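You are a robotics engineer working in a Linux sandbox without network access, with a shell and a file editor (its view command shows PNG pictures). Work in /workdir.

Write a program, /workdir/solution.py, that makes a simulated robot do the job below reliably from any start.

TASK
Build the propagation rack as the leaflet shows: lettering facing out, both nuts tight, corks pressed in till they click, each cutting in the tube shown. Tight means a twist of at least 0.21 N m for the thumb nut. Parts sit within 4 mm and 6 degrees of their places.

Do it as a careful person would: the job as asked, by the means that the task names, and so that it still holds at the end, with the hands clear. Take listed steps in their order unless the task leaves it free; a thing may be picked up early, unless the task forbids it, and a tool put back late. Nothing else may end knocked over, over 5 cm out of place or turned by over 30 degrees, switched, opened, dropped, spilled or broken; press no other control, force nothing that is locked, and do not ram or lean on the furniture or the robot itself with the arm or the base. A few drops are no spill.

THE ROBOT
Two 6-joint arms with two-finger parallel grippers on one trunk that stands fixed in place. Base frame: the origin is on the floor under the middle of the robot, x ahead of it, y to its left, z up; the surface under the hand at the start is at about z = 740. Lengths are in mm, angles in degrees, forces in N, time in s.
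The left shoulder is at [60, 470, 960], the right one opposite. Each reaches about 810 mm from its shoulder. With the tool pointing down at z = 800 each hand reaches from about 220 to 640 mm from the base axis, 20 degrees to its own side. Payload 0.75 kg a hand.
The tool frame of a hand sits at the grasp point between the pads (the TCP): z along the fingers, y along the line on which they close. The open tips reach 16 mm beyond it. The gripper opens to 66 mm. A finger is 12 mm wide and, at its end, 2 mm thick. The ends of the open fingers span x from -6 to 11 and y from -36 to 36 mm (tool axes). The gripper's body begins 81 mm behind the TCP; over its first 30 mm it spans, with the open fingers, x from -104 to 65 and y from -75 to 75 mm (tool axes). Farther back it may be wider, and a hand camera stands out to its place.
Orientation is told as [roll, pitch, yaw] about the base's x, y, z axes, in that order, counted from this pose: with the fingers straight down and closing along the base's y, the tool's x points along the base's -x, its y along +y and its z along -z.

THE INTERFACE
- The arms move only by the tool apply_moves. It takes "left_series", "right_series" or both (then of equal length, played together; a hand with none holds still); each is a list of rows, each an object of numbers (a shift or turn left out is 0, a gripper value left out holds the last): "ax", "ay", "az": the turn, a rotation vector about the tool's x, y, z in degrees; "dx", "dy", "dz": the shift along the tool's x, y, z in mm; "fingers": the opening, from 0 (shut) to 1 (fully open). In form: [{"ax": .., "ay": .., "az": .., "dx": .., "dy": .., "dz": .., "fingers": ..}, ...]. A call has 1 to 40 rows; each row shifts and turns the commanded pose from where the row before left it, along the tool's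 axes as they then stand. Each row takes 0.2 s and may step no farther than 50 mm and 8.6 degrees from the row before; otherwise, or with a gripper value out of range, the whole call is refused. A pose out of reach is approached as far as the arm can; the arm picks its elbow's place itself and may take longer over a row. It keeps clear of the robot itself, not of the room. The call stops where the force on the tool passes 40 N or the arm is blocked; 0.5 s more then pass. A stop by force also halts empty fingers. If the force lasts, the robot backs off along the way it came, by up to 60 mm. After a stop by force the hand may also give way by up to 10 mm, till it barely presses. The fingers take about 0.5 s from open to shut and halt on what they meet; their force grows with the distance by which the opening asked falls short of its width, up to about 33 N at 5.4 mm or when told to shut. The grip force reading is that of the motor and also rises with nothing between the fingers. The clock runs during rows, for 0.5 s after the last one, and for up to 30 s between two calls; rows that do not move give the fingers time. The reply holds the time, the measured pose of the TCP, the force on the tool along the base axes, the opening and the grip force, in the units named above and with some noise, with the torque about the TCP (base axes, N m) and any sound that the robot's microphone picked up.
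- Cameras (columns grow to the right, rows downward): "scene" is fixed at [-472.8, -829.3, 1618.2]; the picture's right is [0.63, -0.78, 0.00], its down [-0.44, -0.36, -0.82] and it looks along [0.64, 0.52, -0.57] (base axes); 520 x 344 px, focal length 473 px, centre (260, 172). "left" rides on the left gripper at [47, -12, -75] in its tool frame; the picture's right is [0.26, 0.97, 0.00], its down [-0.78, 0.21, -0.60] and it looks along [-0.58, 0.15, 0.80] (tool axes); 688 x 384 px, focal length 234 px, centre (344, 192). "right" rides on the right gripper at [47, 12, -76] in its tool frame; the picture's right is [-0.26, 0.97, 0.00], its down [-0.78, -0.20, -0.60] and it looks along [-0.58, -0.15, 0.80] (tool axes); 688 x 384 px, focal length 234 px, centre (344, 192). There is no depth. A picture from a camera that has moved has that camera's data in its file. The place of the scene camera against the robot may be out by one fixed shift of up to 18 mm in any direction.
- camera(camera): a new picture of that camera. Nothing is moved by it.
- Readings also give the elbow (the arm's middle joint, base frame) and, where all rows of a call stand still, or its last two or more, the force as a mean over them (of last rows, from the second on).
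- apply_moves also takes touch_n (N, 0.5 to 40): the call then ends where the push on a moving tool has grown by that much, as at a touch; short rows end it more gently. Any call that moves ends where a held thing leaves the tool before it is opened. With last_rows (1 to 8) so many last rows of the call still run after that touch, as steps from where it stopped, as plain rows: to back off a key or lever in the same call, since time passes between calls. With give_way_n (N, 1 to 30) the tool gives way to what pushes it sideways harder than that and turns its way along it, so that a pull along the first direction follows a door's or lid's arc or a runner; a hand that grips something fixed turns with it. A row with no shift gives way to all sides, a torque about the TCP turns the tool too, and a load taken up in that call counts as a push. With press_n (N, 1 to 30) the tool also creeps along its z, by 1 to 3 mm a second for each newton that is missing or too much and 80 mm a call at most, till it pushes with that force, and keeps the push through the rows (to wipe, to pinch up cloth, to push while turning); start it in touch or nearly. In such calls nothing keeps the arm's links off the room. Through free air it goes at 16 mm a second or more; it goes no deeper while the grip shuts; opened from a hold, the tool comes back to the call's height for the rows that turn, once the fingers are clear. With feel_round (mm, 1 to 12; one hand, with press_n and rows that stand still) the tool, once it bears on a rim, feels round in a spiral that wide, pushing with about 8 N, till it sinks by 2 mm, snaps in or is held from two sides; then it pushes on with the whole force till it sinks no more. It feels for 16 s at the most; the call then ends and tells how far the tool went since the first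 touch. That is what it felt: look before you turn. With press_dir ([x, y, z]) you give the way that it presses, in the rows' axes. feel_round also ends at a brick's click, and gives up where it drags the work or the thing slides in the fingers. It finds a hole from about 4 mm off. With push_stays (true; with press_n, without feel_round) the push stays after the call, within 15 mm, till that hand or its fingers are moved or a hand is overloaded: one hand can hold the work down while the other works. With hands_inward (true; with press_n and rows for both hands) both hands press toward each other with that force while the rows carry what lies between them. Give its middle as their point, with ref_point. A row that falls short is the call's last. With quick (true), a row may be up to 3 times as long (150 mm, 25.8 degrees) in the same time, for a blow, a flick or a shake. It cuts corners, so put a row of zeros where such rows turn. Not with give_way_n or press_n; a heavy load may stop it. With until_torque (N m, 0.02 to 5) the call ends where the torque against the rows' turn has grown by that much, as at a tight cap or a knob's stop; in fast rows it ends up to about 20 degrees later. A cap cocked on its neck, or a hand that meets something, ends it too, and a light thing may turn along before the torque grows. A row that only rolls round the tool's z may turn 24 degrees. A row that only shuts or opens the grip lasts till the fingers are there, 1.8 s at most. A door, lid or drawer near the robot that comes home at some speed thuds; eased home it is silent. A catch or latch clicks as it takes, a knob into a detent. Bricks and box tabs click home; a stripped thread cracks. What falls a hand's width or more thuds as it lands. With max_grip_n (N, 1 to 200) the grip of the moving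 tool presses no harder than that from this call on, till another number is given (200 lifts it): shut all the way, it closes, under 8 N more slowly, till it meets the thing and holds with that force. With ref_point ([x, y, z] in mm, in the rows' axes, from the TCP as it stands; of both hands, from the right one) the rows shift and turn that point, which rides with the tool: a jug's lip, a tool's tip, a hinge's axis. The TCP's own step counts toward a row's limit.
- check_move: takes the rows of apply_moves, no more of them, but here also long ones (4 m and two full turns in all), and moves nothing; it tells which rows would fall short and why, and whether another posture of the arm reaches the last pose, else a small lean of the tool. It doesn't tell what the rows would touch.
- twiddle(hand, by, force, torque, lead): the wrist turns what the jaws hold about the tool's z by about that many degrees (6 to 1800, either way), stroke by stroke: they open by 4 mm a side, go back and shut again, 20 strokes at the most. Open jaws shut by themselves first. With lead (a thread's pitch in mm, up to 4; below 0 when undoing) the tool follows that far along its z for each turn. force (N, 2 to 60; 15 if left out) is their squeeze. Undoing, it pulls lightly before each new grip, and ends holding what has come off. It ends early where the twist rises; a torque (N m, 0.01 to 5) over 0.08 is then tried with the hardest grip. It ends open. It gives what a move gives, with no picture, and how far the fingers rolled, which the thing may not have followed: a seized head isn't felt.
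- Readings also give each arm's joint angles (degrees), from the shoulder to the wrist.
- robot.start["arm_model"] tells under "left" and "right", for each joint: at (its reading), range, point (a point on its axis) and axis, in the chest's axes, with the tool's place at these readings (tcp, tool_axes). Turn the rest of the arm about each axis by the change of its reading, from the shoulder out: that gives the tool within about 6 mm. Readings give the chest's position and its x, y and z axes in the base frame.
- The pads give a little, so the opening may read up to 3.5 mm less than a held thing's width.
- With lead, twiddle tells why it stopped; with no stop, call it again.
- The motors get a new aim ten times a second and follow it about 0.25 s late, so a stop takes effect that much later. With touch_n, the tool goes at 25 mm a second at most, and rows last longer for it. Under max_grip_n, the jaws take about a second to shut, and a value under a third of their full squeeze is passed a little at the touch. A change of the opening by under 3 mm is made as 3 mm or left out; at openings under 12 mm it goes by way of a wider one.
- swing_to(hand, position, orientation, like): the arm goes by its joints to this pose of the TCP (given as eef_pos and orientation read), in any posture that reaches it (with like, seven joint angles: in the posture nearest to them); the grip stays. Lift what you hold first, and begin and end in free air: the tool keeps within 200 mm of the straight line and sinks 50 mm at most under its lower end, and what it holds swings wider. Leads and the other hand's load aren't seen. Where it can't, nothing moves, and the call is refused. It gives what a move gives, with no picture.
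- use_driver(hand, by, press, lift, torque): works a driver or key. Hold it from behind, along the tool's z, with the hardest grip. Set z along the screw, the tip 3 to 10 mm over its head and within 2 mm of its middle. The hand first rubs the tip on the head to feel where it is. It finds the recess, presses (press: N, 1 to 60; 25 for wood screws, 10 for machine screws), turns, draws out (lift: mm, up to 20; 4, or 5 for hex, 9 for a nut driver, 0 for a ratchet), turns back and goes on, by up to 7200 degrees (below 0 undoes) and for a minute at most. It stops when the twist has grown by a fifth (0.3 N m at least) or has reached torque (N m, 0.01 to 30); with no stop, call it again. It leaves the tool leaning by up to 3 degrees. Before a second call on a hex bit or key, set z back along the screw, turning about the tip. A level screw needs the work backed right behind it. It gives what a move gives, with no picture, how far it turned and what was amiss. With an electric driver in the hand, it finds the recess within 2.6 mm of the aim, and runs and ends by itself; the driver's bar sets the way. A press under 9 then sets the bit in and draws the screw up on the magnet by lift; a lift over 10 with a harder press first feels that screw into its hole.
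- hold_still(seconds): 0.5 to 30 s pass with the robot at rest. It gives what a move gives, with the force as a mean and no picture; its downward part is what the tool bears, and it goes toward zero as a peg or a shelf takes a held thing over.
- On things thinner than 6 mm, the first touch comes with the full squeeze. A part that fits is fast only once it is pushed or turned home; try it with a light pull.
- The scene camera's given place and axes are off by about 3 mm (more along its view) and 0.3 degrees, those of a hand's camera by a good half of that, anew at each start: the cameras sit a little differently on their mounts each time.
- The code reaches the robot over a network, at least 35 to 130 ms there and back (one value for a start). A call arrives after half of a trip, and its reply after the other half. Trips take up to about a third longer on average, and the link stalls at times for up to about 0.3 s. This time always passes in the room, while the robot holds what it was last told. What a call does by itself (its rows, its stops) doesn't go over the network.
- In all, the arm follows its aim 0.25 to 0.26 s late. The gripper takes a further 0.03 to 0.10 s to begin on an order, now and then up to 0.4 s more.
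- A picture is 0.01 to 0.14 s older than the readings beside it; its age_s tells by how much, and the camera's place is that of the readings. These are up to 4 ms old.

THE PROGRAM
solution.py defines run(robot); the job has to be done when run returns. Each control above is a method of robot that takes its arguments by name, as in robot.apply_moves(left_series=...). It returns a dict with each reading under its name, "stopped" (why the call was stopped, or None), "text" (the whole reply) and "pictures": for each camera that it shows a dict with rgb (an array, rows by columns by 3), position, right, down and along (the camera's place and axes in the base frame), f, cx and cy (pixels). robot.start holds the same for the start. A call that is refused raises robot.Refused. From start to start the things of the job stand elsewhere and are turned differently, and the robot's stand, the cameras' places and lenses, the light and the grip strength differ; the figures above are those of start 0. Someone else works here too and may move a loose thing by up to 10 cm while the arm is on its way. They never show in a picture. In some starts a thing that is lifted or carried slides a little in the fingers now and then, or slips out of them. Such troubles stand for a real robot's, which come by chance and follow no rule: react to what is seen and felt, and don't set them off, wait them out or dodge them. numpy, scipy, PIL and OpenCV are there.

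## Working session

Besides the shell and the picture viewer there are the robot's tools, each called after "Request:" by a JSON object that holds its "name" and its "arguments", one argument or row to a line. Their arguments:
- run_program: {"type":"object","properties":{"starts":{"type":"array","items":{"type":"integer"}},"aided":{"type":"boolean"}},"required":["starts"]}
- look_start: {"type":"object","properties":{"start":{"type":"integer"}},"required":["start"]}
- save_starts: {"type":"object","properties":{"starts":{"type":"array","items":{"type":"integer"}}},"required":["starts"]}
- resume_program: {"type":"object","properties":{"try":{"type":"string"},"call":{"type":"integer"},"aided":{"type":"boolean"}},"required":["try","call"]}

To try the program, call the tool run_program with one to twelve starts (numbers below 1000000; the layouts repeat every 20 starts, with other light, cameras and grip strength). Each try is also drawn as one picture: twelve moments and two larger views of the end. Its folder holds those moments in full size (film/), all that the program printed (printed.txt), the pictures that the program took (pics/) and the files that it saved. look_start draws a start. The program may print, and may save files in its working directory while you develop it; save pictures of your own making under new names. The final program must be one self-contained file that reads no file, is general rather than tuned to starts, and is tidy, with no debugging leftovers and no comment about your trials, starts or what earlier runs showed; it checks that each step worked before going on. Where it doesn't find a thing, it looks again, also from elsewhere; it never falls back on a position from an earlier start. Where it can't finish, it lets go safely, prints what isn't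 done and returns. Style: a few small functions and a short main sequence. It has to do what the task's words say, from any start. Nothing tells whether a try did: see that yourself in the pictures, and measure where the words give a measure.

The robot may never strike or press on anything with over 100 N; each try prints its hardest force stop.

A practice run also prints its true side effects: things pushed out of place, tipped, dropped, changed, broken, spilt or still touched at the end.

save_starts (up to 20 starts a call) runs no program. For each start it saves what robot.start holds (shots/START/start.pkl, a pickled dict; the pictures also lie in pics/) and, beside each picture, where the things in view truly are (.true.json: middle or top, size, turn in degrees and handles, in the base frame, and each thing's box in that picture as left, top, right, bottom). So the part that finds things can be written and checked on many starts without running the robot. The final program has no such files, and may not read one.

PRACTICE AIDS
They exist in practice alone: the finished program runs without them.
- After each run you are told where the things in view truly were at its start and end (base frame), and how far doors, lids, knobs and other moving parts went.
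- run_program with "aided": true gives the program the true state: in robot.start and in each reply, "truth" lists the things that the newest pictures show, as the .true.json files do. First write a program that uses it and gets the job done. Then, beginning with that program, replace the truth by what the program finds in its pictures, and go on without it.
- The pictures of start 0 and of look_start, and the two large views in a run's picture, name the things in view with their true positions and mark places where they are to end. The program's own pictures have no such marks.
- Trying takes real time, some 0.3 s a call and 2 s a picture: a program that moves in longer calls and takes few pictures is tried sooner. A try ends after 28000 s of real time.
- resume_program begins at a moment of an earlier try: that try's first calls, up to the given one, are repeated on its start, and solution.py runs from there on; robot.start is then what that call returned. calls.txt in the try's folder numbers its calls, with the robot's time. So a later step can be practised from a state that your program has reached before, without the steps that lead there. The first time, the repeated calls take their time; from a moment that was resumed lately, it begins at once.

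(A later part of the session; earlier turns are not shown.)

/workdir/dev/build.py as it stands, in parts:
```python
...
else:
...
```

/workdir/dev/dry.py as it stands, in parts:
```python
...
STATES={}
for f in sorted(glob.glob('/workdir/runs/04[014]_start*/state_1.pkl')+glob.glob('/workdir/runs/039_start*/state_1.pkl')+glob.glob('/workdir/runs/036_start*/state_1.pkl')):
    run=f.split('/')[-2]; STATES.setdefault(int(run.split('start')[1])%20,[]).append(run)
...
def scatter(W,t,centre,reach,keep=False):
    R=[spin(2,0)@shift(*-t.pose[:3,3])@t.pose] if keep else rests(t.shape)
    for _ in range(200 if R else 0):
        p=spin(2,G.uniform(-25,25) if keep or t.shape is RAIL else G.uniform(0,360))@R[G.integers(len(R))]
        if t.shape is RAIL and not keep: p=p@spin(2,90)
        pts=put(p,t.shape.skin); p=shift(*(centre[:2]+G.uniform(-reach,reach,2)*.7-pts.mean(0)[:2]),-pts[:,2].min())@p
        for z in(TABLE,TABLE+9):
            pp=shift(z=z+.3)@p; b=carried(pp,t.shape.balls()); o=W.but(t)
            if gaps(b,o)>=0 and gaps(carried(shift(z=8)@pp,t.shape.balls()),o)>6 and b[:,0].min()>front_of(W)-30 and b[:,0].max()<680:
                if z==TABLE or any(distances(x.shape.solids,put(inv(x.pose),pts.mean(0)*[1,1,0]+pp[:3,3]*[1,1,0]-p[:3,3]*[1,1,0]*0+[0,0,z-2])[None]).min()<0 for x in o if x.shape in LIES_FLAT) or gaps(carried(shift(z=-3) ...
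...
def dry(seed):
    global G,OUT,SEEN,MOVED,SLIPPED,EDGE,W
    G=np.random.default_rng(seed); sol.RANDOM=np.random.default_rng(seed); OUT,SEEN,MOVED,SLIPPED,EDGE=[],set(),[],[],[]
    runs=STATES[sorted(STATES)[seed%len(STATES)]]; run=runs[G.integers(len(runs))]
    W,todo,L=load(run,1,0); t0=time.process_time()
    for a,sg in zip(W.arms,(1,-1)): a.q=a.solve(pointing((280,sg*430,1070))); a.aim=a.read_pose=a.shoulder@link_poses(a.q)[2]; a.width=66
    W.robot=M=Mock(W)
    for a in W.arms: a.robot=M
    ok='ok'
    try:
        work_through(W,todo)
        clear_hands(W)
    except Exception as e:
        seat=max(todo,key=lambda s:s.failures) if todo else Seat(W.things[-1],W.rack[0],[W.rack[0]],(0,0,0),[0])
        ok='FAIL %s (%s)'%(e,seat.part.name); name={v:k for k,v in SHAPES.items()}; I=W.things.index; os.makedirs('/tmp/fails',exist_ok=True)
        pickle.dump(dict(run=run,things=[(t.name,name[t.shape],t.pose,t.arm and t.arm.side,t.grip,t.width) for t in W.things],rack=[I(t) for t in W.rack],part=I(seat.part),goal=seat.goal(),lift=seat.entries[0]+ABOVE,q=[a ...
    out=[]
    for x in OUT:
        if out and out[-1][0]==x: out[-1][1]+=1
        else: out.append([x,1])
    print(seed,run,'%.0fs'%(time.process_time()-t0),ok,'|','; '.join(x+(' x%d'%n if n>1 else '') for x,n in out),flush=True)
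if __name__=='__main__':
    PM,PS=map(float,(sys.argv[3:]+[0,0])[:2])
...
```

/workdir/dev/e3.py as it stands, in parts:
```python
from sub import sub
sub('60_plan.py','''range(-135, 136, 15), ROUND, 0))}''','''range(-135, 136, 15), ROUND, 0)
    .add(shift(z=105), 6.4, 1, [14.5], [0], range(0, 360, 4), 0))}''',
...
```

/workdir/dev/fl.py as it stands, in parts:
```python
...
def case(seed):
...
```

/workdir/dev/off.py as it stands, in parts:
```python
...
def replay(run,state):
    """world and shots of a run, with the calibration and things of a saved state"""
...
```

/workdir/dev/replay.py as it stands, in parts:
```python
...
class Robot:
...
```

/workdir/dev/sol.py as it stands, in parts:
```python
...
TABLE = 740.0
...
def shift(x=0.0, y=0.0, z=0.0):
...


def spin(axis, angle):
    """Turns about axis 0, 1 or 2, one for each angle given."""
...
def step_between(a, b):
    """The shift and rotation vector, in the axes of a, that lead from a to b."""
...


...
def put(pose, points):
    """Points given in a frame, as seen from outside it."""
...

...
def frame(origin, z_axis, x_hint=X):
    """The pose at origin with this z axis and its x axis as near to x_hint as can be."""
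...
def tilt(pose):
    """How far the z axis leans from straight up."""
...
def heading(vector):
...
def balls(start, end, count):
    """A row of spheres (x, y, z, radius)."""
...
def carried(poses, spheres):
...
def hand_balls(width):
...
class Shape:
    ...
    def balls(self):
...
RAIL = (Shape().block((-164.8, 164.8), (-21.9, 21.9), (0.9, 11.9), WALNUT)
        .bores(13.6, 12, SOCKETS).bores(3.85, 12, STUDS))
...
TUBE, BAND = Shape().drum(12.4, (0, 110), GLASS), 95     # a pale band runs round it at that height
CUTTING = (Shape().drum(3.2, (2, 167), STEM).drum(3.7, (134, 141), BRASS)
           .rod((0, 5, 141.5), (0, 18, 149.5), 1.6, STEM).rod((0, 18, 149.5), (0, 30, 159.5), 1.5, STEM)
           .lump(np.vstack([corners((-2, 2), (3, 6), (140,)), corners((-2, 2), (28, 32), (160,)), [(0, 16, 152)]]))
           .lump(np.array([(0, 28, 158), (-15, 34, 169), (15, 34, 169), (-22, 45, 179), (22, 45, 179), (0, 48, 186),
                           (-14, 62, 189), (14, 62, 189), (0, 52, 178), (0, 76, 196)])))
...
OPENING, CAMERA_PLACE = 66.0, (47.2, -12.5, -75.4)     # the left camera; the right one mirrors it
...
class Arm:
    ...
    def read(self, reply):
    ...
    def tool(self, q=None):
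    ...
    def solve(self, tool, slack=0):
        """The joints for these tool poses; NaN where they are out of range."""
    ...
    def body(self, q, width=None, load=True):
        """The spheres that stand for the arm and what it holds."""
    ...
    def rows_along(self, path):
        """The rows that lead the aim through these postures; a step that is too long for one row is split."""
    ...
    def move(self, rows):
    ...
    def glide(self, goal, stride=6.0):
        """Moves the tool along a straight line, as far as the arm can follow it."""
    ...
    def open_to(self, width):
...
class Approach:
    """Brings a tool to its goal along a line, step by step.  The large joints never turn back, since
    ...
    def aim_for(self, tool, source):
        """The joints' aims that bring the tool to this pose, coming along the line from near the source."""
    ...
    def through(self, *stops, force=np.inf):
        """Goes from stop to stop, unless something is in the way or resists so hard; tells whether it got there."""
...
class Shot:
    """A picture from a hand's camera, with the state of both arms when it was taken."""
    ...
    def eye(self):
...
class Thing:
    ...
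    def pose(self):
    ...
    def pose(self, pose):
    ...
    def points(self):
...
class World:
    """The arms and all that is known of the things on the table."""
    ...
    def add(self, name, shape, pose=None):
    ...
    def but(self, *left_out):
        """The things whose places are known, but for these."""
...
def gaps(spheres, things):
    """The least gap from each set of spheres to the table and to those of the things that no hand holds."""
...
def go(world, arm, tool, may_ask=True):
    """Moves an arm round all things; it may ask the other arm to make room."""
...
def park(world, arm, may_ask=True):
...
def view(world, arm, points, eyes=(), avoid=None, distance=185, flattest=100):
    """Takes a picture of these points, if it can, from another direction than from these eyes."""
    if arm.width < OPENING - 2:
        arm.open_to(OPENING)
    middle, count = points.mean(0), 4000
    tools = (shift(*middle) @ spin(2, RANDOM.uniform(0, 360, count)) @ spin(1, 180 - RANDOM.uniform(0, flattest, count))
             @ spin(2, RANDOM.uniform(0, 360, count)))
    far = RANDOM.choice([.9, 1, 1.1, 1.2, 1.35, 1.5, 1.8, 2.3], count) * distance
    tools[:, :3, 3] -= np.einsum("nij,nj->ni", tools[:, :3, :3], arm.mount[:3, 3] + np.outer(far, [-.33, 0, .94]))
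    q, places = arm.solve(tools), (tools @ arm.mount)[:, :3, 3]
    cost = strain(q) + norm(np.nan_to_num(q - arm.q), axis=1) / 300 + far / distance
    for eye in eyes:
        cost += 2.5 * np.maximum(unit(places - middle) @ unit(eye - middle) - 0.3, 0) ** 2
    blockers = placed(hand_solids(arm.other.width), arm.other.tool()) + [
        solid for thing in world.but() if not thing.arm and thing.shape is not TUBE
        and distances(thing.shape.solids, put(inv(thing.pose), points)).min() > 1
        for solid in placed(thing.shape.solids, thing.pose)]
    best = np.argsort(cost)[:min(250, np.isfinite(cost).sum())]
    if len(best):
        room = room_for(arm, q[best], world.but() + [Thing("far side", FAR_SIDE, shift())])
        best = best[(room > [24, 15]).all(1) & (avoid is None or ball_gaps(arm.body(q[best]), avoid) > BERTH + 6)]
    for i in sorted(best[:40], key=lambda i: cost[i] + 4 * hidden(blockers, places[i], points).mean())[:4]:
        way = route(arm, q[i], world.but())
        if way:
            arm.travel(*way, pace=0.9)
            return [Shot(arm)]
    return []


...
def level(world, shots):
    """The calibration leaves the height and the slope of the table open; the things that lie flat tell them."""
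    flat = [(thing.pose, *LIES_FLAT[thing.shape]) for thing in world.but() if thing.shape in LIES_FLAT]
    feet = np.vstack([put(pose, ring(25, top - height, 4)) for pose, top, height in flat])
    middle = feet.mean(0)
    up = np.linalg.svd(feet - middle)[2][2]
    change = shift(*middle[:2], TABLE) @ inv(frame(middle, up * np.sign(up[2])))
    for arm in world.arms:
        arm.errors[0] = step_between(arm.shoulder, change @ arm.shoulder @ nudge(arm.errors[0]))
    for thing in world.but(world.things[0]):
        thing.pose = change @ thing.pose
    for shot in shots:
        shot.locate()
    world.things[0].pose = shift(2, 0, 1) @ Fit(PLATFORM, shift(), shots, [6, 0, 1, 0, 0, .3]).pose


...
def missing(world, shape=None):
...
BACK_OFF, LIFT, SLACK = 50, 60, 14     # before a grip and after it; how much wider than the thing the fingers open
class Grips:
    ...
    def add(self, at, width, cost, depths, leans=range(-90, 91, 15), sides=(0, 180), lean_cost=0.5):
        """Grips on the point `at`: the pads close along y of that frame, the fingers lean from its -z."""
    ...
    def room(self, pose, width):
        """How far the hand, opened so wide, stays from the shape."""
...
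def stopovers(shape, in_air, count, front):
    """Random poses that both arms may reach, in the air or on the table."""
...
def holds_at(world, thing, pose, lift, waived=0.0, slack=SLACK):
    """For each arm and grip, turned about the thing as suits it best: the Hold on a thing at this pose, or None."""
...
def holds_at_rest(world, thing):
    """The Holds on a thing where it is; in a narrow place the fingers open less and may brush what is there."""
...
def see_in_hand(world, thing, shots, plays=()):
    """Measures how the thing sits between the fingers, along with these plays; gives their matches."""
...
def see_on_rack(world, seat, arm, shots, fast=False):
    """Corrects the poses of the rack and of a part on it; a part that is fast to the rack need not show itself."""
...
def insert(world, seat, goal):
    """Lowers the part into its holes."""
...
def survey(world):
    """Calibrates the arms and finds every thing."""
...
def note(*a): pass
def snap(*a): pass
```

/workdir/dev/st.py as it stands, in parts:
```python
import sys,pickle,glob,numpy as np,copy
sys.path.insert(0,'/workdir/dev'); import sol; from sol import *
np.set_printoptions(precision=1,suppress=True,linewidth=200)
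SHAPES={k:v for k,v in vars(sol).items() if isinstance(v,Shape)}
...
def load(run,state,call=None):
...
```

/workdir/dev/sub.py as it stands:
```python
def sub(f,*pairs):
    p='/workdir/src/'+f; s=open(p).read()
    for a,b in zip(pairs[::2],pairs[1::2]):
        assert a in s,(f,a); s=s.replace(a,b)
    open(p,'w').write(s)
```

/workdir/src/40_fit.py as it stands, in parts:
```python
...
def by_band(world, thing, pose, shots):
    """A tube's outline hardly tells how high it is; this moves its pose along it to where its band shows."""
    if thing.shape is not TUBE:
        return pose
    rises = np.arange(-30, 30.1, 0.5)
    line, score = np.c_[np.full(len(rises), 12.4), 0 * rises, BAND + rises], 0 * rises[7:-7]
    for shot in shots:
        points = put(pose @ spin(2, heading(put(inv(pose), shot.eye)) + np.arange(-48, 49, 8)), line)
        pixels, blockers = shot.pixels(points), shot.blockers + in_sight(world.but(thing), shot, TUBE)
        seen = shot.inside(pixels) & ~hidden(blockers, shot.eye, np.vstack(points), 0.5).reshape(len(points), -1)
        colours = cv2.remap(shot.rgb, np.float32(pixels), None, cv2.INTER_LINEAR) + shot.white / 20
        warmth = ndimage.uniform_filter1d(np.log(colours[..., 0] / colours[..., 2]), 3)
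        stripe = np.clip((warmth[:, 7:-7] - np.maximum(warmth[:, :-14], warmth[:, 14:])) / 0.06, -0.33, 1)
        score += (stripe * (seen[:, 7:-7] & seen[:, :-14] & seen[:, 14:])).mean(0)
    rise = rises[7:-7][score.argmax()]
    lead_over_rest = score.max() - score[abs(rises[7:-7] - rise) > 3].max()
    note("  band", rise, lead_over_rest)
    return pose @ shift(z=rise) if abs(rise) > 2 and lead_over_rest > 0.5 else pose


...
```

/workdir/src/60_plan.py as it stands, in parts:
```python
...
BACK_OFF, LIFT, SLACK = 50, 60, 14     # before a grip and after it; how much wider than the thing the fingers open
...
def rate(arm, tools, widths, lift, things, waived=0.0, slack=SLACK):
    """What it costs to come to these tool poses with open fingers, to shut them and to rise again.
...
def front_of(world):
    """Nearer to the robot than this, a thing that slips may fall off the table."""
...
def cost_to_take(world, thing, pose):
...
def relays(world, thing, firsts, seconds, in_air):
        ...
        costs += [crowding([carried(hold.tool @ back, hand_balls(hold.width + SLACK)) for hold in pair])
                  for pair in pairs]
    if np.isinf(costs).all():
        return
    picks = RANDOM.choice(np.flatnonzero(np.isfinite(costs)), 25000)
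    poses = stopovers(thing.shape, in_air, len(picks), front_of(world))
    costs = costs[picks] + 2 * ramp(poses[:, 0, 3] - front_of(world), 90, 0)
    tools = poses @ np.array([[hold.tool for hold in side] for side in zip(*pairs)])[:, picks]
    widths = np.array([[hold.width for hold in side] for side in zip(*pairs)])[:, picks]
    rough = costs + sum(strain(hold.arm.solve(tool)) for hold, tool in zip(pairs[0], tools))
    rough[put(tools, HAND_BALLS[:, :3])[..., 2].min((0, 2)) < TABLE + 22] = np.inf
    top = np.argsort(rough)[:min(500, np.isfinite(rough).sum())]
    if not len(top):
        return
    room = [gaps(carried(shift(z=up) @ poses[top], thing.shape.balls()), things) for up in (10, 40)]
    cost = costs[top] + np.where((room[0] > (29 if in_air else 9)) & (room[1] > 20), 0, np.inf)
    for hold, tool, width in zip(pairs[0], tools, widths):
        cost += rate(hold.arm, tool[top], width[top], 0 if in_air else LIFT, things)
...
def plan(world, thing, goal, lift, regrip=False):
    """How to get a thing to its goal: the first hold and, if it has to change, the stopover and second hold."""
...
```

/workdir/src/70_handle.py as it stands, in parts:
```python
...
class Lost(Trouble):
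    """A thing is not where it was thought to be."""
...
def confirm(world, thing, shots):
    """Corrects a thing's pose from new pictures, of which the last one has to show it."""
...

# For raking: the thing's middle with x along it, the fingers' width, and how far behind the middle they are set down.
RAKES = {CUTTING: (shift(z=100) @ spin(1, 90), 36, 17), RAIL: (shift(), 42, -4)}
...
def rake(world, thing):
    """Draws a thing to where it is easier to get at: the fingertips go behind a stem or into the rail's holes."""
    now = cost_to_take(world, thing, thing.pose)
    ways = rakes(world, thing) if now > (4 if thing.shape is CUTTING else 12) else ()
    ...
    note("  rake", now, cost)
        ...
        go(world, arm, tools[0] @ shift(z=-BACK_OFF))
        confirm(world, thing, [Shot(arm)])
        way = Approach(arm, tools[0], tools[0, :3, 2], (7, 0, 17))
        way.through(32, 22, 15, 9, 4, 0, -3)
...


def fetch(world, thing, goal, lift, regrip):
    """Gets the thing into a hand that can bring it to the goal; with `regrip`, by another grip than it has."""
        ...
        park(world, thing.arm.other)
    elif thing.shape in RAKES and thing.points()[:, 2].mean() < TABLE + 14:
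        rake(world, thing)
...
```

View /workdir/v/a.png

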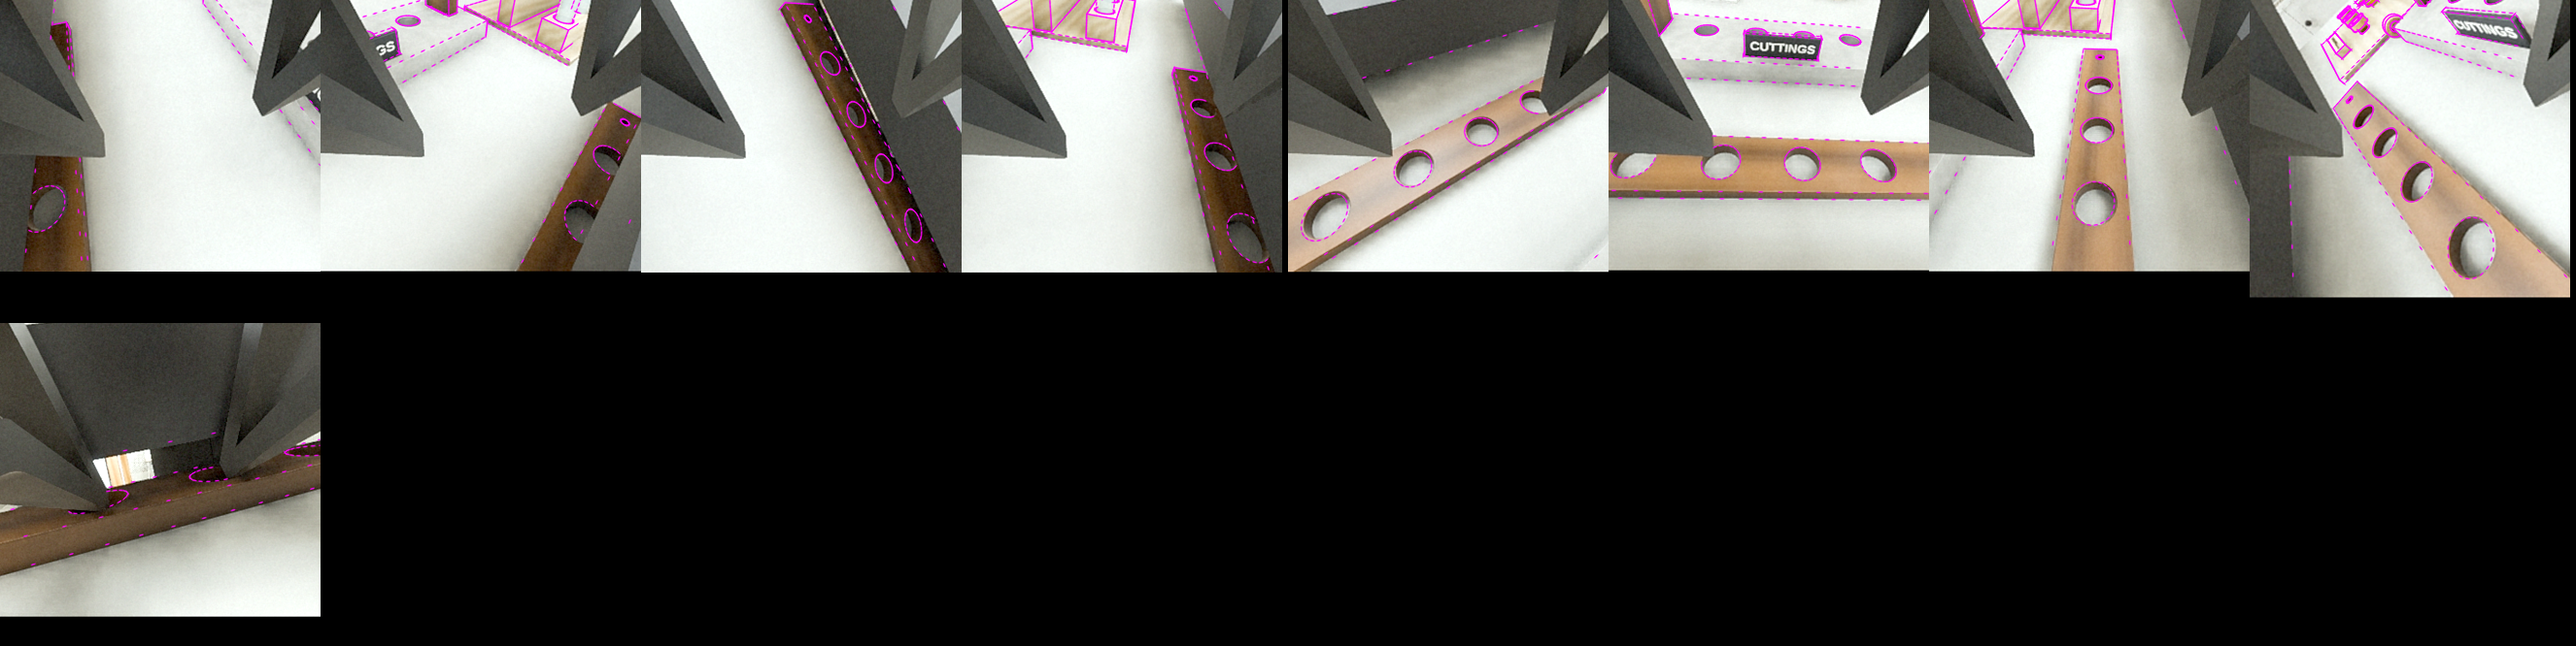

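```bash
cd /workdir; export OMP_NUM_THREADS=1 OPENBLAS_NUM_THREADS=1; python3 dev/build.py -; cat > dev/t_surv.py <<'E'
"""t_surv.py RUN...: the current code's survey on a run's recorded first look round."""
import sys,os,time; sys.path.insert(0,'/workdir/dev')
import sol, replay; from sol import *
np.set_printoptions(precision=1,suppress=True,linewidth=250)
sol.snap=lambda *a:None
for run in sys.argv[1:]:
    bands=[]; sol.note=lambda *a: bands.append('%.1f/%.1f'%a[1:]) if a[0]=='  band' else None
    sol.RANDOM=np.random.default_rng(0); t=time.process_time()
    W=World(replay.Robot('/workdir/runs/'+run,{})); sol.find_all=lambda *a:None; sol.note0=sol.note
    try: survey(W)
    except (Exception,SystemExit) as e: print(repr(e)[:80],end=' ')
    P=W.things[0].pose
    print(run,'%.0fs'%(time.process_time()-t),'beam',put(P,[175,0,835]),round(heading(P[:3,0]),2),'missing',[t.name for t in missing(W)],'tubes z',np.array([t.pose[2,3] for t in W.but() if t.shape is TUBE]),*bands,flush=True)
E
(python3 dev/t_surv.py 045_start{600,601,602,603,606,610} 049_start{705,704,706,707} > /tmp/a.txt & python3 dev/t_surv.py 045_start{611,613,614,617,618,619} 049_start{715,708,709,712} > /tmp/b.txt; wait); cat /tmp/a.txt /tmp/b.txt
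```

```text
2292 lines
045_start600 25s beam [172.9   1.2 835.2] 0.39 missing [] tubes z [749.4 749.3 750.1 749.9] 0.0/2.3 0.0/1.7 0.0/2.7 0.0/2.7
045_start601 17s beam [177.9  -1.9 836.5] -0.63 missing [] tubes z [749.5 749.3 749.2 749.1] -0.5/1.8 0.0/3.4 0.0/3.8 0.5/3.1
045_start602 26s beam [175.7   0.3 835.7] 0.09 missing [] tubes z [749.  749.2 748.8 748.5] 0.0/5.0 -0.5/3.9 0.0/3.2 0.5/2.4
045_start603 18s beam [173.1   1.7 836.3] 0.55 missing [] tubes z [748.7 748.8 748.6 749.4] 0.5/3.2 0.5/1.4 0.5/2.9 0.5/2.5
045_start606 17s beam [183.8   0.8 836.3] 0.27 missing [] tubes z [748.8 748.7 748.9 748.6] 0.5/3.2 0.5/2.5 0.0/4.3 0.5/4.2
045_start610 15s beam [176.2   0.8 835.2] 0.27 missing [] tubes z [749.4 749.4 749.4 748.9] 0.0/3.1 0.5/2.5 1.0/2.1 0.5/1.9
049_start705 24s beam [172.1   1.2 836. ] 0.4 missing [] tubes z [748.8 749.5 750.2 749.6] 1.0/1.9 0.0/1.2 -1.0/1.3 0.5/2.0
049_start704 22s beam [172.5   1.1 835.9] 0.37 missing [] tubes z [749.6 749.4 749.3 749.4] -1.0/2.4 -0.5/2.4 -0.5/1.3 0.0/1.9
049_start706 17s beam [183.1   0.5 835.2] 0.17 missing [] tubes z [749.5 749.1 749.  748.4] -0.5/1.3 0.0/1.3 0.0/2.6 0.5/2.7
049_start707 15s beam [177.2   1.4 836. ] 0.45 missing [] tubes z [749.6 749.5 750.3 749.1] -0.5/3.4 -0.5/1.9 -1.0/2.3 0.0/2.7
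045_start611 28s beam [180.4   0.1 835.4] 0.04 missing [] tubes z [748.7 749.  749.7 749. ] 0.5/2.7 1.0/2.9 0.5/3.5 0.5/2.3
045_start613 24s beam [179.   -1.3 835.8] -0.44 missing [] tubes z [748.  749.7 749.5 748.7] -0.5/0.4 -0.5/0.4 -1.5/0.8 0.5/1.4
045_start614 18s beam [176.3   0.1 835.6] 0.02 missing [] tubes z [748.2 748.5 748.4 748.4] 1.0/2.0 0.5/2.3 1.0/2.2 1.0/2.8
045_start617 21s beam [184.2  -0.9 836.3] -0.3 missing [] tubes z [749.7 749.3 749.2 749.1] 0.0/1.4 -0.5/1.0 0.5/1.8 0.5/2.3
045_start618 22s beam [179.8   0.9 835.3] 0.31 missing [] tubes z [749.5 749.7 749.5 749.4] -0.5/2.4 0.0/1.6 0.0/2.0 0.5/1.8
045_start619 20s beam [173.9   0.2 835.9] 0.07 missing [] tubes z [749.3 749.1 748.7 748.6] 0.0/3.5 0.0/3.3 1.0/3.0 1.0/2.1
049_start715 18s beam [178.    0.5 836.6] 0.17 missing [] tubes z [749.7 750.  750.4 750.6] 0.0/1.8 0.0/0.8 0.0/1.1 0.0/1.6
049_start708 22s beam [180.1   0.2 836.9] 0.08 missing [] tubes z [750.1 750.  750.1 750.1] -0.5/1.7 0.5/1.0 -0.5/1.2 1.0/1.5
049_start709 20s beam [179.   -0.9 836.5] -0.3 missing [] tubes z [748.7 749.  748.6 748.9] 0.5/0.6 2.5/1.0 0.5/1.3 0.5/1.8
049_start712 18s beam [181.    2.1 834.8] 0.69 missing [] tubes z [748.5 748.8 748.4 748.6] 0.5/4.5 0.5/3.1 0.5/4.0 0.5/4.2
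```

```bash
cd /workdir; export OMP_NUM_THREADS=1 OPENBLAS_NUM_THREADS=1; sed -i 's/shift(2, 0, 1) @ Fit(PLATFORM/shift(4, 0, 2) @ Fit(PLATFORM/' src/55_survey.py; python3 dev/build.py -; cat > /tmp/t10.py <<'E'
import sys; sys.path.insert(0,'/workdir/dev')
import sol, replay, cv2, glob,os; from sol import *
np.set_printoptions(precision=1,suppress=True,linewidth=250)
sol.snap=lambda *a:None; n=0
for f in sorted(glob.glob('/workdir/cases/0[34]*/*_tube.pkl'))[int(sys.argv[1])::2]:
    try: a,k,_=replay.case(f)
    except Exception as e: continue
    b=os.path.basename(f); B=[]; sol.note=lambda *x: B.append(x[1:]) if x[0]=='  band' else None
    try:
        if 'see_on_rack' in b: see_on_rack(*a,**k)
        elif 'see_in_hand' in b: see_in_hand(*a,**k)
        else: continue
    except Trouble as e: print(f[15:],'!!',e)
    n+=1
    if B and abs(B[0][0])>2: print(f[15:],np.array(B[0]),'APPLIED'*int(B[0][1]>.5))
print(n)
E
(python3 /tmp/t10.py 0 > /tmp/a.txt 2>&1 & python3 /tmp/t10.py 1 > /tmp/b.txt 2>&1; wait); cat /tmp/a.txt /tmp/b.txt | sort
```

```text
2292 lines
                                                           ^^^^^^^^^^^
                                                           ^^^^^^^^^^^
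                             ~~~~~~~~~~~^^^^^^^^
                             ~~~~~~~~~~~^^^^^^^^
           ~~~~~~~^^^^^^^^^^^^^^^^^^^^^^^^
           ~~~~~~~^^^^^^^^^^^^^^^^^^^^^^^^
    check_hold(thing)
    check_hold(thing)
    elif 'see_in_hand' in b: see_in_hand(*a,**k)
    elif 'see_in_hand' in b: see_in_hand(*a,**k)
    if not holding(thing.arm, thing.width):
    if not holding(thing.arm, thing.width):
    return max(width - 5, 1.2) < arm.width < width + 3 and arm.squeeze > 2
    return max(width - 5, 1.2) < arm.width < width + 3 and arm.squeeze > 2
    ~~~~~~~~~~^^^^^^^
    ~~~~~~~~~~^^^^^^^
  File "/tmp/t10.py", line 11, in <module>
  File "/tmp/t10.py", line 11, in <module>
  File "/workdir/dev/sol.py", line 1672, in holding
  File "/workdir/dev/sol.py", line 1672, in holding
  File "/workdir/dev/sol.py", line 1676, in check_hold
  File "/workdir/dev/sol.py", line 1676, in check_hold
  File "/workdir/dev/sol.py", line 1730, in see_in_hand
  File "/workdir/dev/sol.py", line 1730, in see_in_hand
AttributeError: 'Arm' object has no attribute 'squeeze'
AttributeError: 'Arm' object has no attribute 'squeeze'
Traceback (most recent call last):
Traceback (most recent call last):
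```

```bash
cd /workdir; export OMP_NUM_THREADS=1 OPENBLAS_NUM_THREADS=1; sed -i 's/^sol.snap=lambda \*a:None; n=0/sol.snap=lambda *a:None; n=0; Arm.squeeze=10/' /tmp/t10.py; (python3 /tmp/t10.py 0 > /tmp/a.txt 2>&1 & python3 /tmp/t10.py 1 > /tmp/b.txt 2>&1; wait); cat /tmp/a.txt /tmp/b.txt | sort
```

```text
036_start201/0974_see_in_hand_line_up_tube.pkl [19.  0.] 
036_start205/0907_see_in_hand_line_up_tube.pkl [-23.5   0. ] 
036_start205/0960_see_in_hand_line_up_tube.pkl [2.5 0.5] 
036_start208/0889_see_in_hand_line_up_tube.pkl [-14.5   0. ] 
045_start600/0849_see_in_hand_line_up_tube.pkl [-2.5  0.9] APPLIED
045_start600/0909_see_in_hand_line_up_tube.pkl [-7.5  0. ] 
045_start606/1097_see_in_hand_line_up_tube.pkl [-2.5  0.6] APPLIED
045_start610/0840_see_in_hand_line_up_tube.pkl [-4.5  0.4] 
045_start613/1144_see_in_hand_line_up_tube.pkl [6.5 0.1] 
045_start613/1150_see_in_hand_line_up_tube.pkl [2.5 1.1] APPLIED
045_start613/1228_see_in_hand_line_up_tube.pkl [-12.    0.4] 
045_start613/1316_see_in_hand_has_entered_tube.pkl [26.5  0.1] 
045_start613/1362_see_in_hand_line_up_tube.pkl [24.   0.2] 
045_start614/0983_see_in_hand_line_up_tube.pkl [3.5 1.3] APPLIED
045_start617/1314_see_in_hand_line_up_tube.pkl [3.  0.2] 
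049_start715/1046_see_in_hand_line_up_tube.pkl [-14.    1.8] APPLIED
049_start715/1060_see_in_hand_has_entered_tube.pkl [-15.5   1.3] APPLIED
049_start715/1100_see_in_hand_line_up_tube.pkl [-15.    0.5] APPLIED
049_start715/1115_see_in_hand_has_entered_tube.pkl [-17.5   1.4] APPLIED
049_start715/1154_see_in_hand_line_up_tube.pkl [-24.5   1.6] APPLIED
049_start715/1162_see_in_hand_line_up_tube.pkl [-25.5   1.9] APPLIED
049_start715/1176_see_in_hand_has_entered_tube.pkl [-26.5   1.3] APPLIED
118
124
```

```bash
cd /workdir; export OMP_NUM_THREADS=1 OPENBLAS_NUM_THREADS=1; sed -i 's/lead_over_rest > 0.5/lead_over_rest > 0.6/' src/40_fit.py; python3 dev/build.py -; cd dev; sed -i 's/^    W,todo,L=load(run,1,0); /    W,todo,L=load(run,1,0); W.things[0].pose=shift(4,0,2); /; s/b\[:,0\].min()>front_of(W)-30/b[:,0].min()>(152 if t.shape is RAIL else front_of(W)-30)/' dry.py; (timeout 560 python3 dry.py 1000 1012 .35 .12 > /tmp/a.txt 2>&1 & timeout 560 python3 dry.py 1012 1024 .35 .12 > /tmp/b.txt 2>&1; wait); cat /tmp/a.txt /tmp/b.txt | sed 's/(slid [a-z ]*); //g; s/(moved [b-qs-z][a-z ]*); //g; s/(slip [a-z ]*\[[^]]*\]); //g' | cut -c1-330
```

```text
2292 lines
1000 040_start300 33s ok | (moved rail); hand-rail -7@rake<fetch<work_through; hand-platform -3@rake<fetch<work_through; (moved thumb nut) x2; (slip purple cutting [ 333. -199.  772.])
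1001 041_start401 51s ok | (moved rail); !pink cutting: this grip does not bring the pink cutting to its place [install<build<work_through] ; hand-white cutting -3@glide<get_clear<recover<work_through; !pink cutting: this grip does not bring the pink cutting to its place [install<build<work_through] ; hand-white cutting -3@settl
1002 041_start402 35s ok | (moved rail); edge -57@travel<go<fetch<work_through; (slid white cutting)
1003 040_start303 40s ok | (moved upright) x2; (moved rail); (slid tube) x2; (moved purple cutting)
1004 044_start504 41s ok | (moved upright) x2; (moved rail); !green cutting: the green cutting sits askew in the fingers [install<build<work_through] ; (slid pink cutting) x2; !pink cutting: the pink cutting sits askew in the fingers [install<build<work_through] ; (moved white cutting)
1005 040_start305 43s ok | (moved cork) x2; !cork: the cork sits askew in the fingers [install<build<work_through] ; (slip cork [328.  -5. 750.])
1006 040_start306 32s FAIL no grip brings the thumb nut to its place (thumb nut) | (slid upright) x2; !upright: the upright sits askew in the fingers [install<build<work_through] ; !thumb nut: no grip brings the thumb nut to its place [fetch<install<build<work_through]  x17
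1007 040_start307 72s ok | (moved upright) x2; (moved rail); !rail: the rail sits askew in the fingers [install<build<work_through] ; !white cutting: the right arm finds no clear way [go<fetch<install<build] ; (slid white cutting)
1008 041_start408 47s ok | (slid upright) x2; (moved rail); (slid cork) x2; (slid white cutting)
1009 044_start509 35s ok | (slid tube) x2; !white cutting: the white cutting sits askew in the fingers [install<build<work_through] ; (moved purple cutting)
1010 040_start310 75s ok | (moved thumb nut) x2; (moved cork) x2; (slid pink cutting) x2; !green cutting: the green cutting sits askew in the fingers [install<build<work_through] ; (slid green cutting) x2; !green cutting: the green cutting sits askew in the fingers [install<build<work_through] ; edge -76@travel<go<fetch<work_thr
1011 041_start411 8s FAIL no grip brings the name plate to its place (name plate) | !name plate: no grip brings the name plate to its place [fetch<install<build<work_through]  x18
1012 040_start312 55s ok | (slid upright) x2; !white cutting: the left arm finds no clear way [go<take<fetch<install]  x3; (slid purple cutting)
1013 036_start213 39s ok | (moved upright) x2; (slid cork) x2; (slip purple cutting [ 330. -149.  772.])
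1014 040_start334 30s ok | !upright: the upright sits askew in the fingers [install<build<work_through] ; (moved rail); (slid tube) x2; (moved cork) x2; hand-platform -3@rake<fetch<work_through
1015 041_start415 31s ok | (slid purple cutting)
1016 041_start416 32s ok | !cork: the cork sits askew in the fingers [install<build<work_through] ; (slip green cutting [387.  28. 760.])
1017 041_start417 32s FAIL no grip brings the rail to its place (rail) | (moved upright) x2; (moved rail); !rail: the rail sits askew in the fingers [install<build<work_through] ; !rail: no grip brings the rail to its place [fetch<install<build<work_through]  x17
1018 040_start318 43s ok | (moved rail); (slid cork) x2; !pink cutting: the right arm finds no clear way [go<fetch<install<build] ; load -0@travel<go<fetch<work_through; (slid pink cutting) x2
1019 040_start319 46s ok | (moved rail); load -5@travel<go<line_up<work_through; !cork: the cork sits askew in the fingers [install<build<work_through] ; (moved purple cutting)
1020 044_start500 23s FAIL no grip brings the rail to its place (rail) | (moved rail); !rail: no grip brings the rail to its place [fetch<install<build<work_through]  x18
1021 036_start201 28s ok | (moved purple cutting)
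1022 044_start502 33s ok | (moved rail); (slid rail) x2; !rail: the rail sits askew in the fingers [install<build<work_through] ; edge -100@travel<go<fetch<work_through; (moved purple cutting)
1023 040_start303 53s ok | !green cutting: the right arm finds no clear way [go<fetch<install<build]  x2; hand-white cutting -9@glide<get_clear<recover<work_through; !green cutting: the right arm finds no clear way [go<fetch<install<build] ; hand-white cutting -6@settle<get_clear<recover<work_through; !green cutting: the right a
```

```bash
cd /workdir/dev; export OMP_NUM_THREADS=1 OPENBLAS_NUM_THREADS=1; grep -h FAIL /tmp/a.txt /tmp/b.txt | cut -c1-400; cat > t_fail.py <<'E'
"""t_fail.py SEED...: draws the dry runs' failures from above."""
from st import *
def fail(seed):
    F=pickle.load(open('/tmp/fails/%s.pkl'%seed,'rb')); W,todo,L=load(F['run'],1,0); W.things=[]
    for a,q in zip(W.arms,F['q']): a.q=q
    for n,sh,pose,side,grip,width in F['things']:
        t=W.add(n,SHAPES[sh],pose); t.width=width
        if side: t.arm=W.arms[side=='right']; t.arm.held=t; t.grip=grip
    W.rack=[W.things[i] for i in F['rack']]
    return W,W.things[F['part']],F['goal'],F['lift']
if __name__=='__main__':
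    ims=[]
    for seed in sys.argv[1:]:
        W,t,goal,lift=fail(seed); im=np.full((420,800,3),255,'u1')
        for o in sorted(W.but(),key=lambda o:o is t):
            p=put(o.pose,o.shape.skin); u=np.int32(np.c_[400-p[:,1]*.75,(660-p[:,0])*.75]); cv2.polylines(im,[cv2.convexHull(u)],True,(0,0,255) if o is t else (90,90,90))
        cv2.putText(im,seed,(5,20),0,.6,(0,0,0)); ims.append(im)
        print(seed,t.name,t.points().mean(0),tilt(t.pose).round(),t.arm and t.arm.side,'take',sum(map(bool,holds_at_rest(W,t))) if not t.arm else '-','goal',sum(map(bool,holds_at(W,t,goal,lift))))
    ims+=[ims[0]*0]*(len(ims)%2); cv2.imwrite('/workdir/v/a.png',np.vstack([np.hstack(ims[i:i+2]) for i in range(0,len(ims),2)]))
E
python3 t_fail.py 1006 1011 1017 1020
```

```text
1006 040_start306 32s FAIL no grip brings the thumb nut to its place (thumb nut) | (moved name plate); (moved upright); (slid upright) x2; (moved upright); (slid upright); !upright: the upright sits askew in the fingers [install<build<work_through] ; (slip upright [262.  96. 762.]); (slid thumb nut); (moved thumb nut); (slip thumb nut [ 368. -212.  749.]); !thumb nut: no grip brings the thumb nut 
1011 041_start411 8s FAIL no grip brings the name plate to its place (name plate) | (slip name plate [447.  -7. 743.]); !name plate: no grip brings the name plate to its place [fetch<install<build<work_through]  x18
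1017 041_start417 32s FAIL no grip brings the rail to its place (rail) | (moved upright) x2; (moved rail); (slid rail); !rail: the rail sits askew in the fingers [install<build<work_through] ; !rail: no grip brings the rail to its place [fetch<install<build<work_through]  x17
1020 044_start500 23s FAIL no grip brings the rail to its place (rail) | (slid upright); (moved upright); (moved rail); !rail: no grip brings the rail to its place [fetch<install<build<work_through]  x18
1006 thumb nut [ 368.2 -211.9  748.5] 180.0 None take 0 goal 58
1011 name plate [447.1  -6.8 742.6] 90.0 None take 0 goal 8
1017 rail [531.   35.1 933.6] 23.0 left take - goal 22
1020 rail [228.3 -12.  746.1] 0.0 None take 0 goal 40
```

View /workdir/v/a.png

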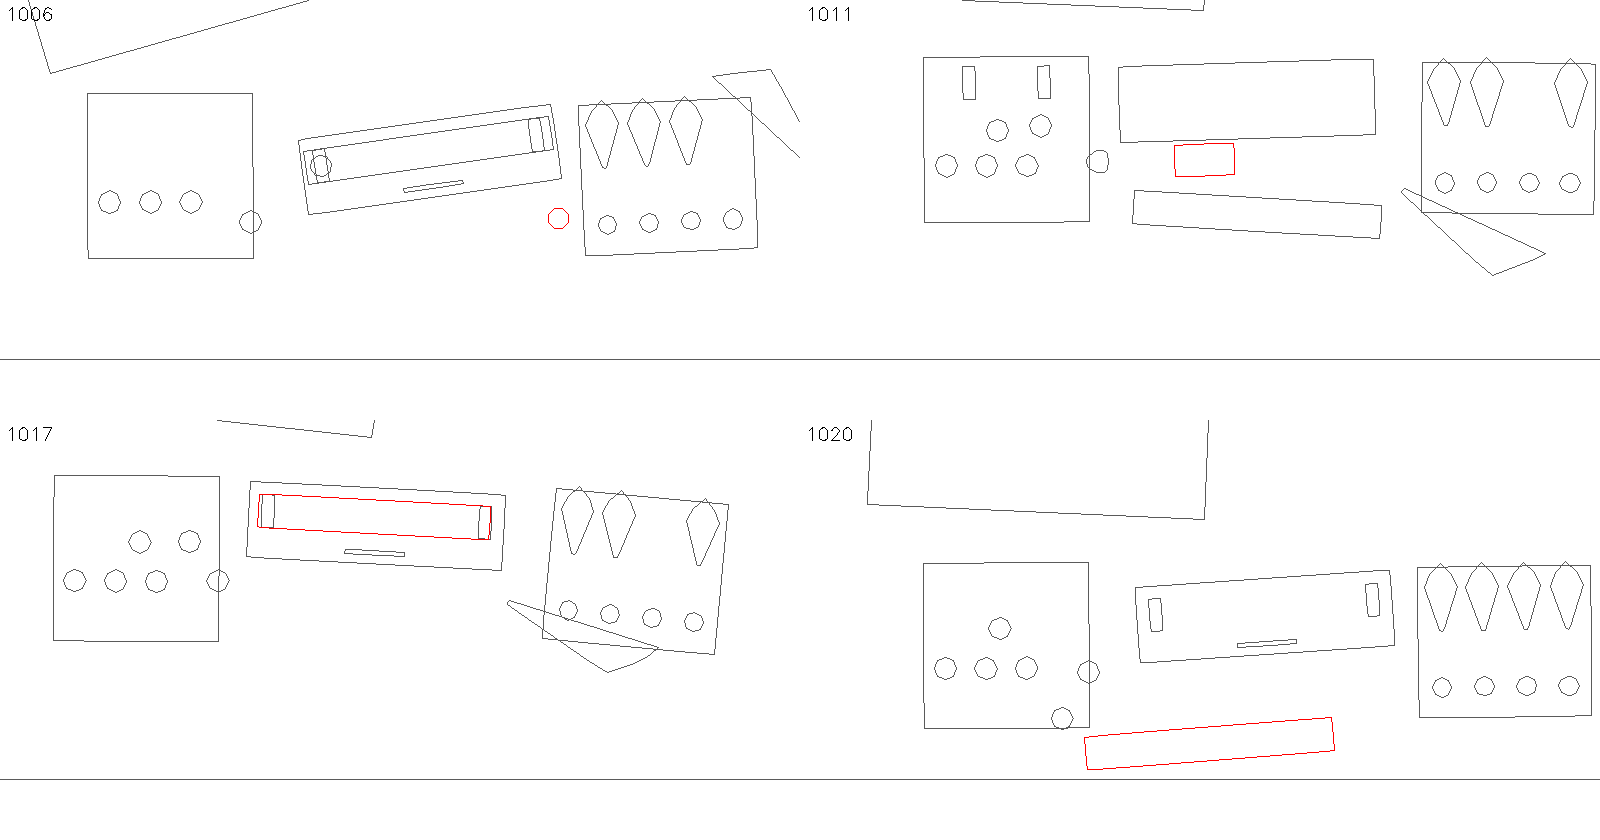

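```bash
cd /workdir/dev; export OMP_NUM_THREADS=1 OPENBLAS_NUM_THREADS=1; cat > /tmp/e1.py <<'E'
from sub import sub
s=open('../src/70_handle.py').read()
a,b=s.index('# For raking'),s.index('def fetch(')
s=s[:a]+'''def rake_starts(thing):
    """Where the fingertips may be set down: behind a thing or in the rail's holes, with x away from the thing."""
    shape = thing.shape
    middle = thing.pose @ (shift(z=100) @ spin(1, 90) if shape is CUTTING else shift(*shape.skin.mean(0)))
    for side in (90, -90) if shape in (CUTTING, RAIL) else range(0, 360, 30):
        behind = frame([*middle[:2, 3], TABLE], Z, middle[:3, 0]) @ spin(2, side)
        edge = put(inv(behind) @ thing.pose, shape.skin)[:, 0].max()
        yield behind @ shift({CUTTING: 17, RAIL: -4}.get(shape, edge + 7))


def rakes(world, thing, opening):
    """The ways to draw a lying thing along: their cost, the arm, the tool's path and where the thing ends."""
    things, skews = world.but(thing), (0, 40, -40) if thing.shape is RAIL else (0,)
    for start, skew, length in itertools.product(rake_starts(thing), skews, (60, 85, 110, 150)):
        way = (start @ spin(2, 180 + skew))[:3, 0]
        moves = np.array([shift(*part * way) for part in np.linspace(0, length, 9)])
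        ends = shift(*-10 * way) @ moves[2:] @ thing.pose
        if (ends[-1, 0, 3] < min(front_of(world), thing.pose[0, 3])
                or gaps(carried(shift(z=5) @ ends, thing.shape.balls()), things).min() < -1):
            continue
        cost = cost_to_take(world, thing, ends[-1]) + length / 500
        for arm, lean in itertools.product(world.arms, (0, 25, 35, 42, 49, 56)):
            tools = moves @ start @ spin(1, 180 - lean * np.linspace(1, 0.5, 9)) @ shift(-7, 0, -17)
            if thing.shape is RAIL or gaps(carried(shift(z=2) @ tools[0], hand_balls(opening)), [thing]) > 0:
                effort = rate(arm, shift(z=2) @ tools, np.full(9, opening - SLACK), 0, things, 1.0).max() / 4
                yield cost + effort, arm, tools, ends[-1]


def rake(world, thing):
    """Draws a lying thing with the fingertips to where it is easier to get at, if there is need."""
    now, opening = cost_to_take(world, thing, thing.pose), {CUTTING: 50, RAIL: 56}.get(thing.shape, 20)
    needed = now > 4 if thing.shape in (CUTTING, RAIL) else not any(holds_at_rest(world, thing))
    ways = rakes(world, thing, opening) if needed else ()
    cost, arm, tools, end = min(ways, key=lambda way: way[0], default=[np.inf] * 4)
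    note("  rake", now, cost)
    if cost < now:
        park(world, arm.other)
        arm.open_to(opening)
        go(world, arm, tools[0] @ shift(z=-BACK_OFF))
        arm.open_to(OPENING)
        confirm(world, thing, [Shot(arm)])
        arm.open_to(opening)
        way = Approach(arm, tools[0], tools[0, :3, 2], (7, 0, 17))
        way.through(32, 22, 15, 9, 4, 0, -3)
        snap("rake_" + thing.name, [Shot(arm)], world.but(), tools[0, :3, 3], 60)
        arm.move(arm.rows_along([way.aim_for(*shift(z=-3) @ pair) for pair in zip(tools[1:], tools)]) + [{}])
        note("  raked", step_between(tools[-1], arm.tool()), arm.force)
        arm.glide(arm.tool() @ shift(z=-BACK_OFF))
        thing.pose = end
        raise Lost(thing)


'''+s[b:]
s=s.replace("elif thing.shape in RAKES and thing.points()[:, 2].mean() < TABLE + 14:","elif thing.points()[:, 2].mean() < TABLE + 16:")
s=s.replace('''        arm.open_to(OPENING)
        confirm(world, thing, [Shot(arm)])
        arm.open_to(opening)
''','''        confirm(world, thing, [Shot(arm)])
''')
open('../src/70_handle.py','w').write(s)
sub('60_plan.py','''    widths = np.array([[hold.width for hold in side] for side in zip(*pairs)])[:, picks]
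''','''    tools[0, :, 2, 3] += 3 * (bool(thing.arm) and not in_air)     # the fingertips may stick out under what has slid
    widths = np.array([[hold.width for hold in side] for side in zip(*pairs)])[:, picks]
''')
E
PYTHONPATH=.:$PYTHONPATH python3 /tmp/e1.py; cd ..; python3 dev/build.py -; cd dev; cat > /tmp/t11.py <<'E'
import sys,time; sys.path.insert(0,'/workdir/dev')
from t_fail import *
sol.note=lambda *a:print(*a)
for seed in sys.argv[1:]:
    W,t,goal,lift=fail(seed); t0=time.time()
    if t.arm:
        try: print(seed,plan(W,t,goal,lift)[1])
        except Trouble as e: print(seed,e)
        continue
    R=list(rakes(W,t,{CUTTING: 50, RAIL: 56}.get(t.shape, 20))); c,arm,tools,end=min(R,key=lambda w:w[0]); print(seed,len(R),c,arm.side,tilt(tools[0]@spin(0,180)),t.pose[:3,3],end[:3,3],time.time()-t0)
E
python3 /tmp/t11.py 1006 1011 1017 1020
```

```text
2301 lines
1006 180 inf left 0.0 [ 368.5 -211.6  756.3] [ 398.7 -171.8  756.3] 1.6615042686462402
1011 82 inf left 0.0 [467.7  -5.4 742.7] [469.4 -55.4 742.7] 0.8952383995056152
  two relays
  plan rail inf inf
1017 no grip brings the rail to its place
1020 36 1.9389007721156228 right 25.000000000000004 [228.2 -12.6 739.8] [268.9 -41.7 739.8] 0.6768674850463867
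```

```bash
cd /workdir/dev; export OMP_NUM_THREADS=1 OPENBLAS_NUM_THREADS=1; cat > /tmp/t12.py <<'E'
import sys,time; sys.path.insert(0,'/workdir/dev')
from t_fail import *
for seed in ('1006','1011'):
    W,t,goal,lift=fail(seed); D={}
    for c,arm,tools,end in rakes(W,t,20):
        G=gaps(arm.body(arm.solve(shift(z=2)@tools,8),20,load=False),W.but(t)) if np.isfinite(arm.solve(shift(z=2)@tools,8)).all() else np.array([-99.])
        k=tuple((end-t.pose)[:2,3].round()); D[k]=max(D.get(k,(-999,)),(G.min().round(),arm.side,tilt(tools[0]@spin(0,180)).round(),round(cost_to_take(W,t,end),1),G.round()),key=lambda v:v[0])
    for k in D: print(seed,np.array(k),*D[k])
W,t,goal,lift=fail('1017'); print(t.grip, step_between(np.eye(4),inv(t.grip)), put(inv(t.grip),[[2,0,17],[-3,0,17],[7,0,17]]))
P=stopovers(RAIL,False,3000,front_of(W)); room=[gaps(carried(shift(z=up)@P,RAIL.balls()),W.but(t)) for up in (10,40)]; ok=(room[0]>9)&(room[1]>20); print(ok.sum())
for up in (0,3,6): print(up,np.isfinite(rate(t.arm,shift(z=up)@P[ok]@inv(t.grip),np.full(ok.sum(),44),LIFT,W.but(t))).sum())
E
python3 /tmp/t12.py
```

```text
1006 [30. 40.] -6.0 right 25.0 inf [ 2.  2.  2.  2. -1. -4. -6. -5. -4.]
1006 [ 6. 50.] -0.0 right 25.0 inf [ 2.  2.  2.  2.  2.  2.  2.  1. -0.]
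1006 [ 9. 74.] -5.0 right 25.0 inf [ 2.  2.  2.  2.  1. -1. -3. -5. -4.]
1006 [13. 99.] -6.0 right 0.0 inf [-6. -5. -3. -6. -6. -6. -2. -1. -1.]
1006 [ 18. 139.] -6.0 right 0.0 inf [-6. -5. -3. -6. -6. -1. -1. -1. -3.]
1006 [-19.  46.] 2.0 right 35.0 inf [2. 3. 3. 3. 3. 2. 2. 2. 2.]
1006 [-29.  69.] 2.0 right 35.0 inf [2. 3. 3. 3. 3. 2. 2. 2. 2.]
1006 [-39.  92.] 2.0 right 35.0 inf [2. 3. 3. 3. 3. 2. 2. 2. 2.]
1006 [-54. 129.] 2.0 right 35.0 inf [2. 3. 3. 3. 3. 2. 2. 2. 2.]
1006 [-40.  30.] 2.0 right 25.0 inf [2. 2. 2. 2. 2. 2. 2. 2. 2.]
1006 [-60.  45.] 2.0 right 25.0 inf [2. 2. 2. 2. 2. 2. 2. 2. 2.]
1006 [-80.  60.] 2.0 right 25.0 inf [2. 2. 2. 2. 2. 2. 2. 2. 2.]
1006 [-50.   6.] 2.0 right 35.0 inf [2. 3. 3. 3. 3. 2. 2. 2. 2.]
1006 [-74.   9.] 2.0 right 35.0 inf [2. 3. 3. 3. 3. 2. 2. 2. 2.]
1006 [-99.  13.] 2.0 right 35.0 inf [2. 3. 3. 3. 3. 2. 2. 2. 2.]
1006 [-46. -19.] -11.0 right 49.0 inf [-10. -11.  -6.  -3.  -5.  -2.  -1.   0.  -1.]
1006 [-69. -29.] -10.0 right 49.0 inf [-10.  -8.  -3.  -3.  -2.  -1.  -1.   0.  -1.]
1006 [-92. -39.] -10.0 right 49.0 inf [-10.  -5.  -5.  -4.   0.  -0.  -0.   3.   2.]
1011 [  2. -50.] 2.0 right 25.0 inf [2. 2. 2. 2. 2. 2. 2. 2. 2.]
1011 [  3. -75.] 2.0 right 25.0 inf [2. 2. 2. 2. 2. 2. 2. 2. 2.]
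1011 [   4. -100.] 2.0 right 25.0 inf [2. 2. 2. 2. 2. 2. 2. 2. 2.]
1011 [   5. -140.] 2.0 right 25.0 inf [2. 2. 2. 2. 2. 2. 2. 2. 2.]
1011 [-2. 50.] 2.0 left 25.0 inf [2. 2. 2. 2. 2. 2. 2. 2. 2.]
1011 [-3. 75.] 2.0 left 25.0 inf [2. 2. 2. 2. 2. 2. 2. 2. 2.]
1011 [-23. -44.] -12.0 right 49.0 inf [-12.  -9.  -6.  -3.   0.   2.   3.   3.   2.]
[[ 0.6  0.   0.8 -6.9]
 [ 0.  -1.   0.   0.1]
 [ 0.8 -0.  -0.6 17.9]
 [ 0.   0.   0.   1. ]] [-10.    0.1  16.3 161.3   0.2  79.8] [[ 4.7  0.1  7.6]
 [ 1.7  0.1  3.6]
 [ 7.8  0.1 11.6]]
79
0 0
3 0
6 0
```

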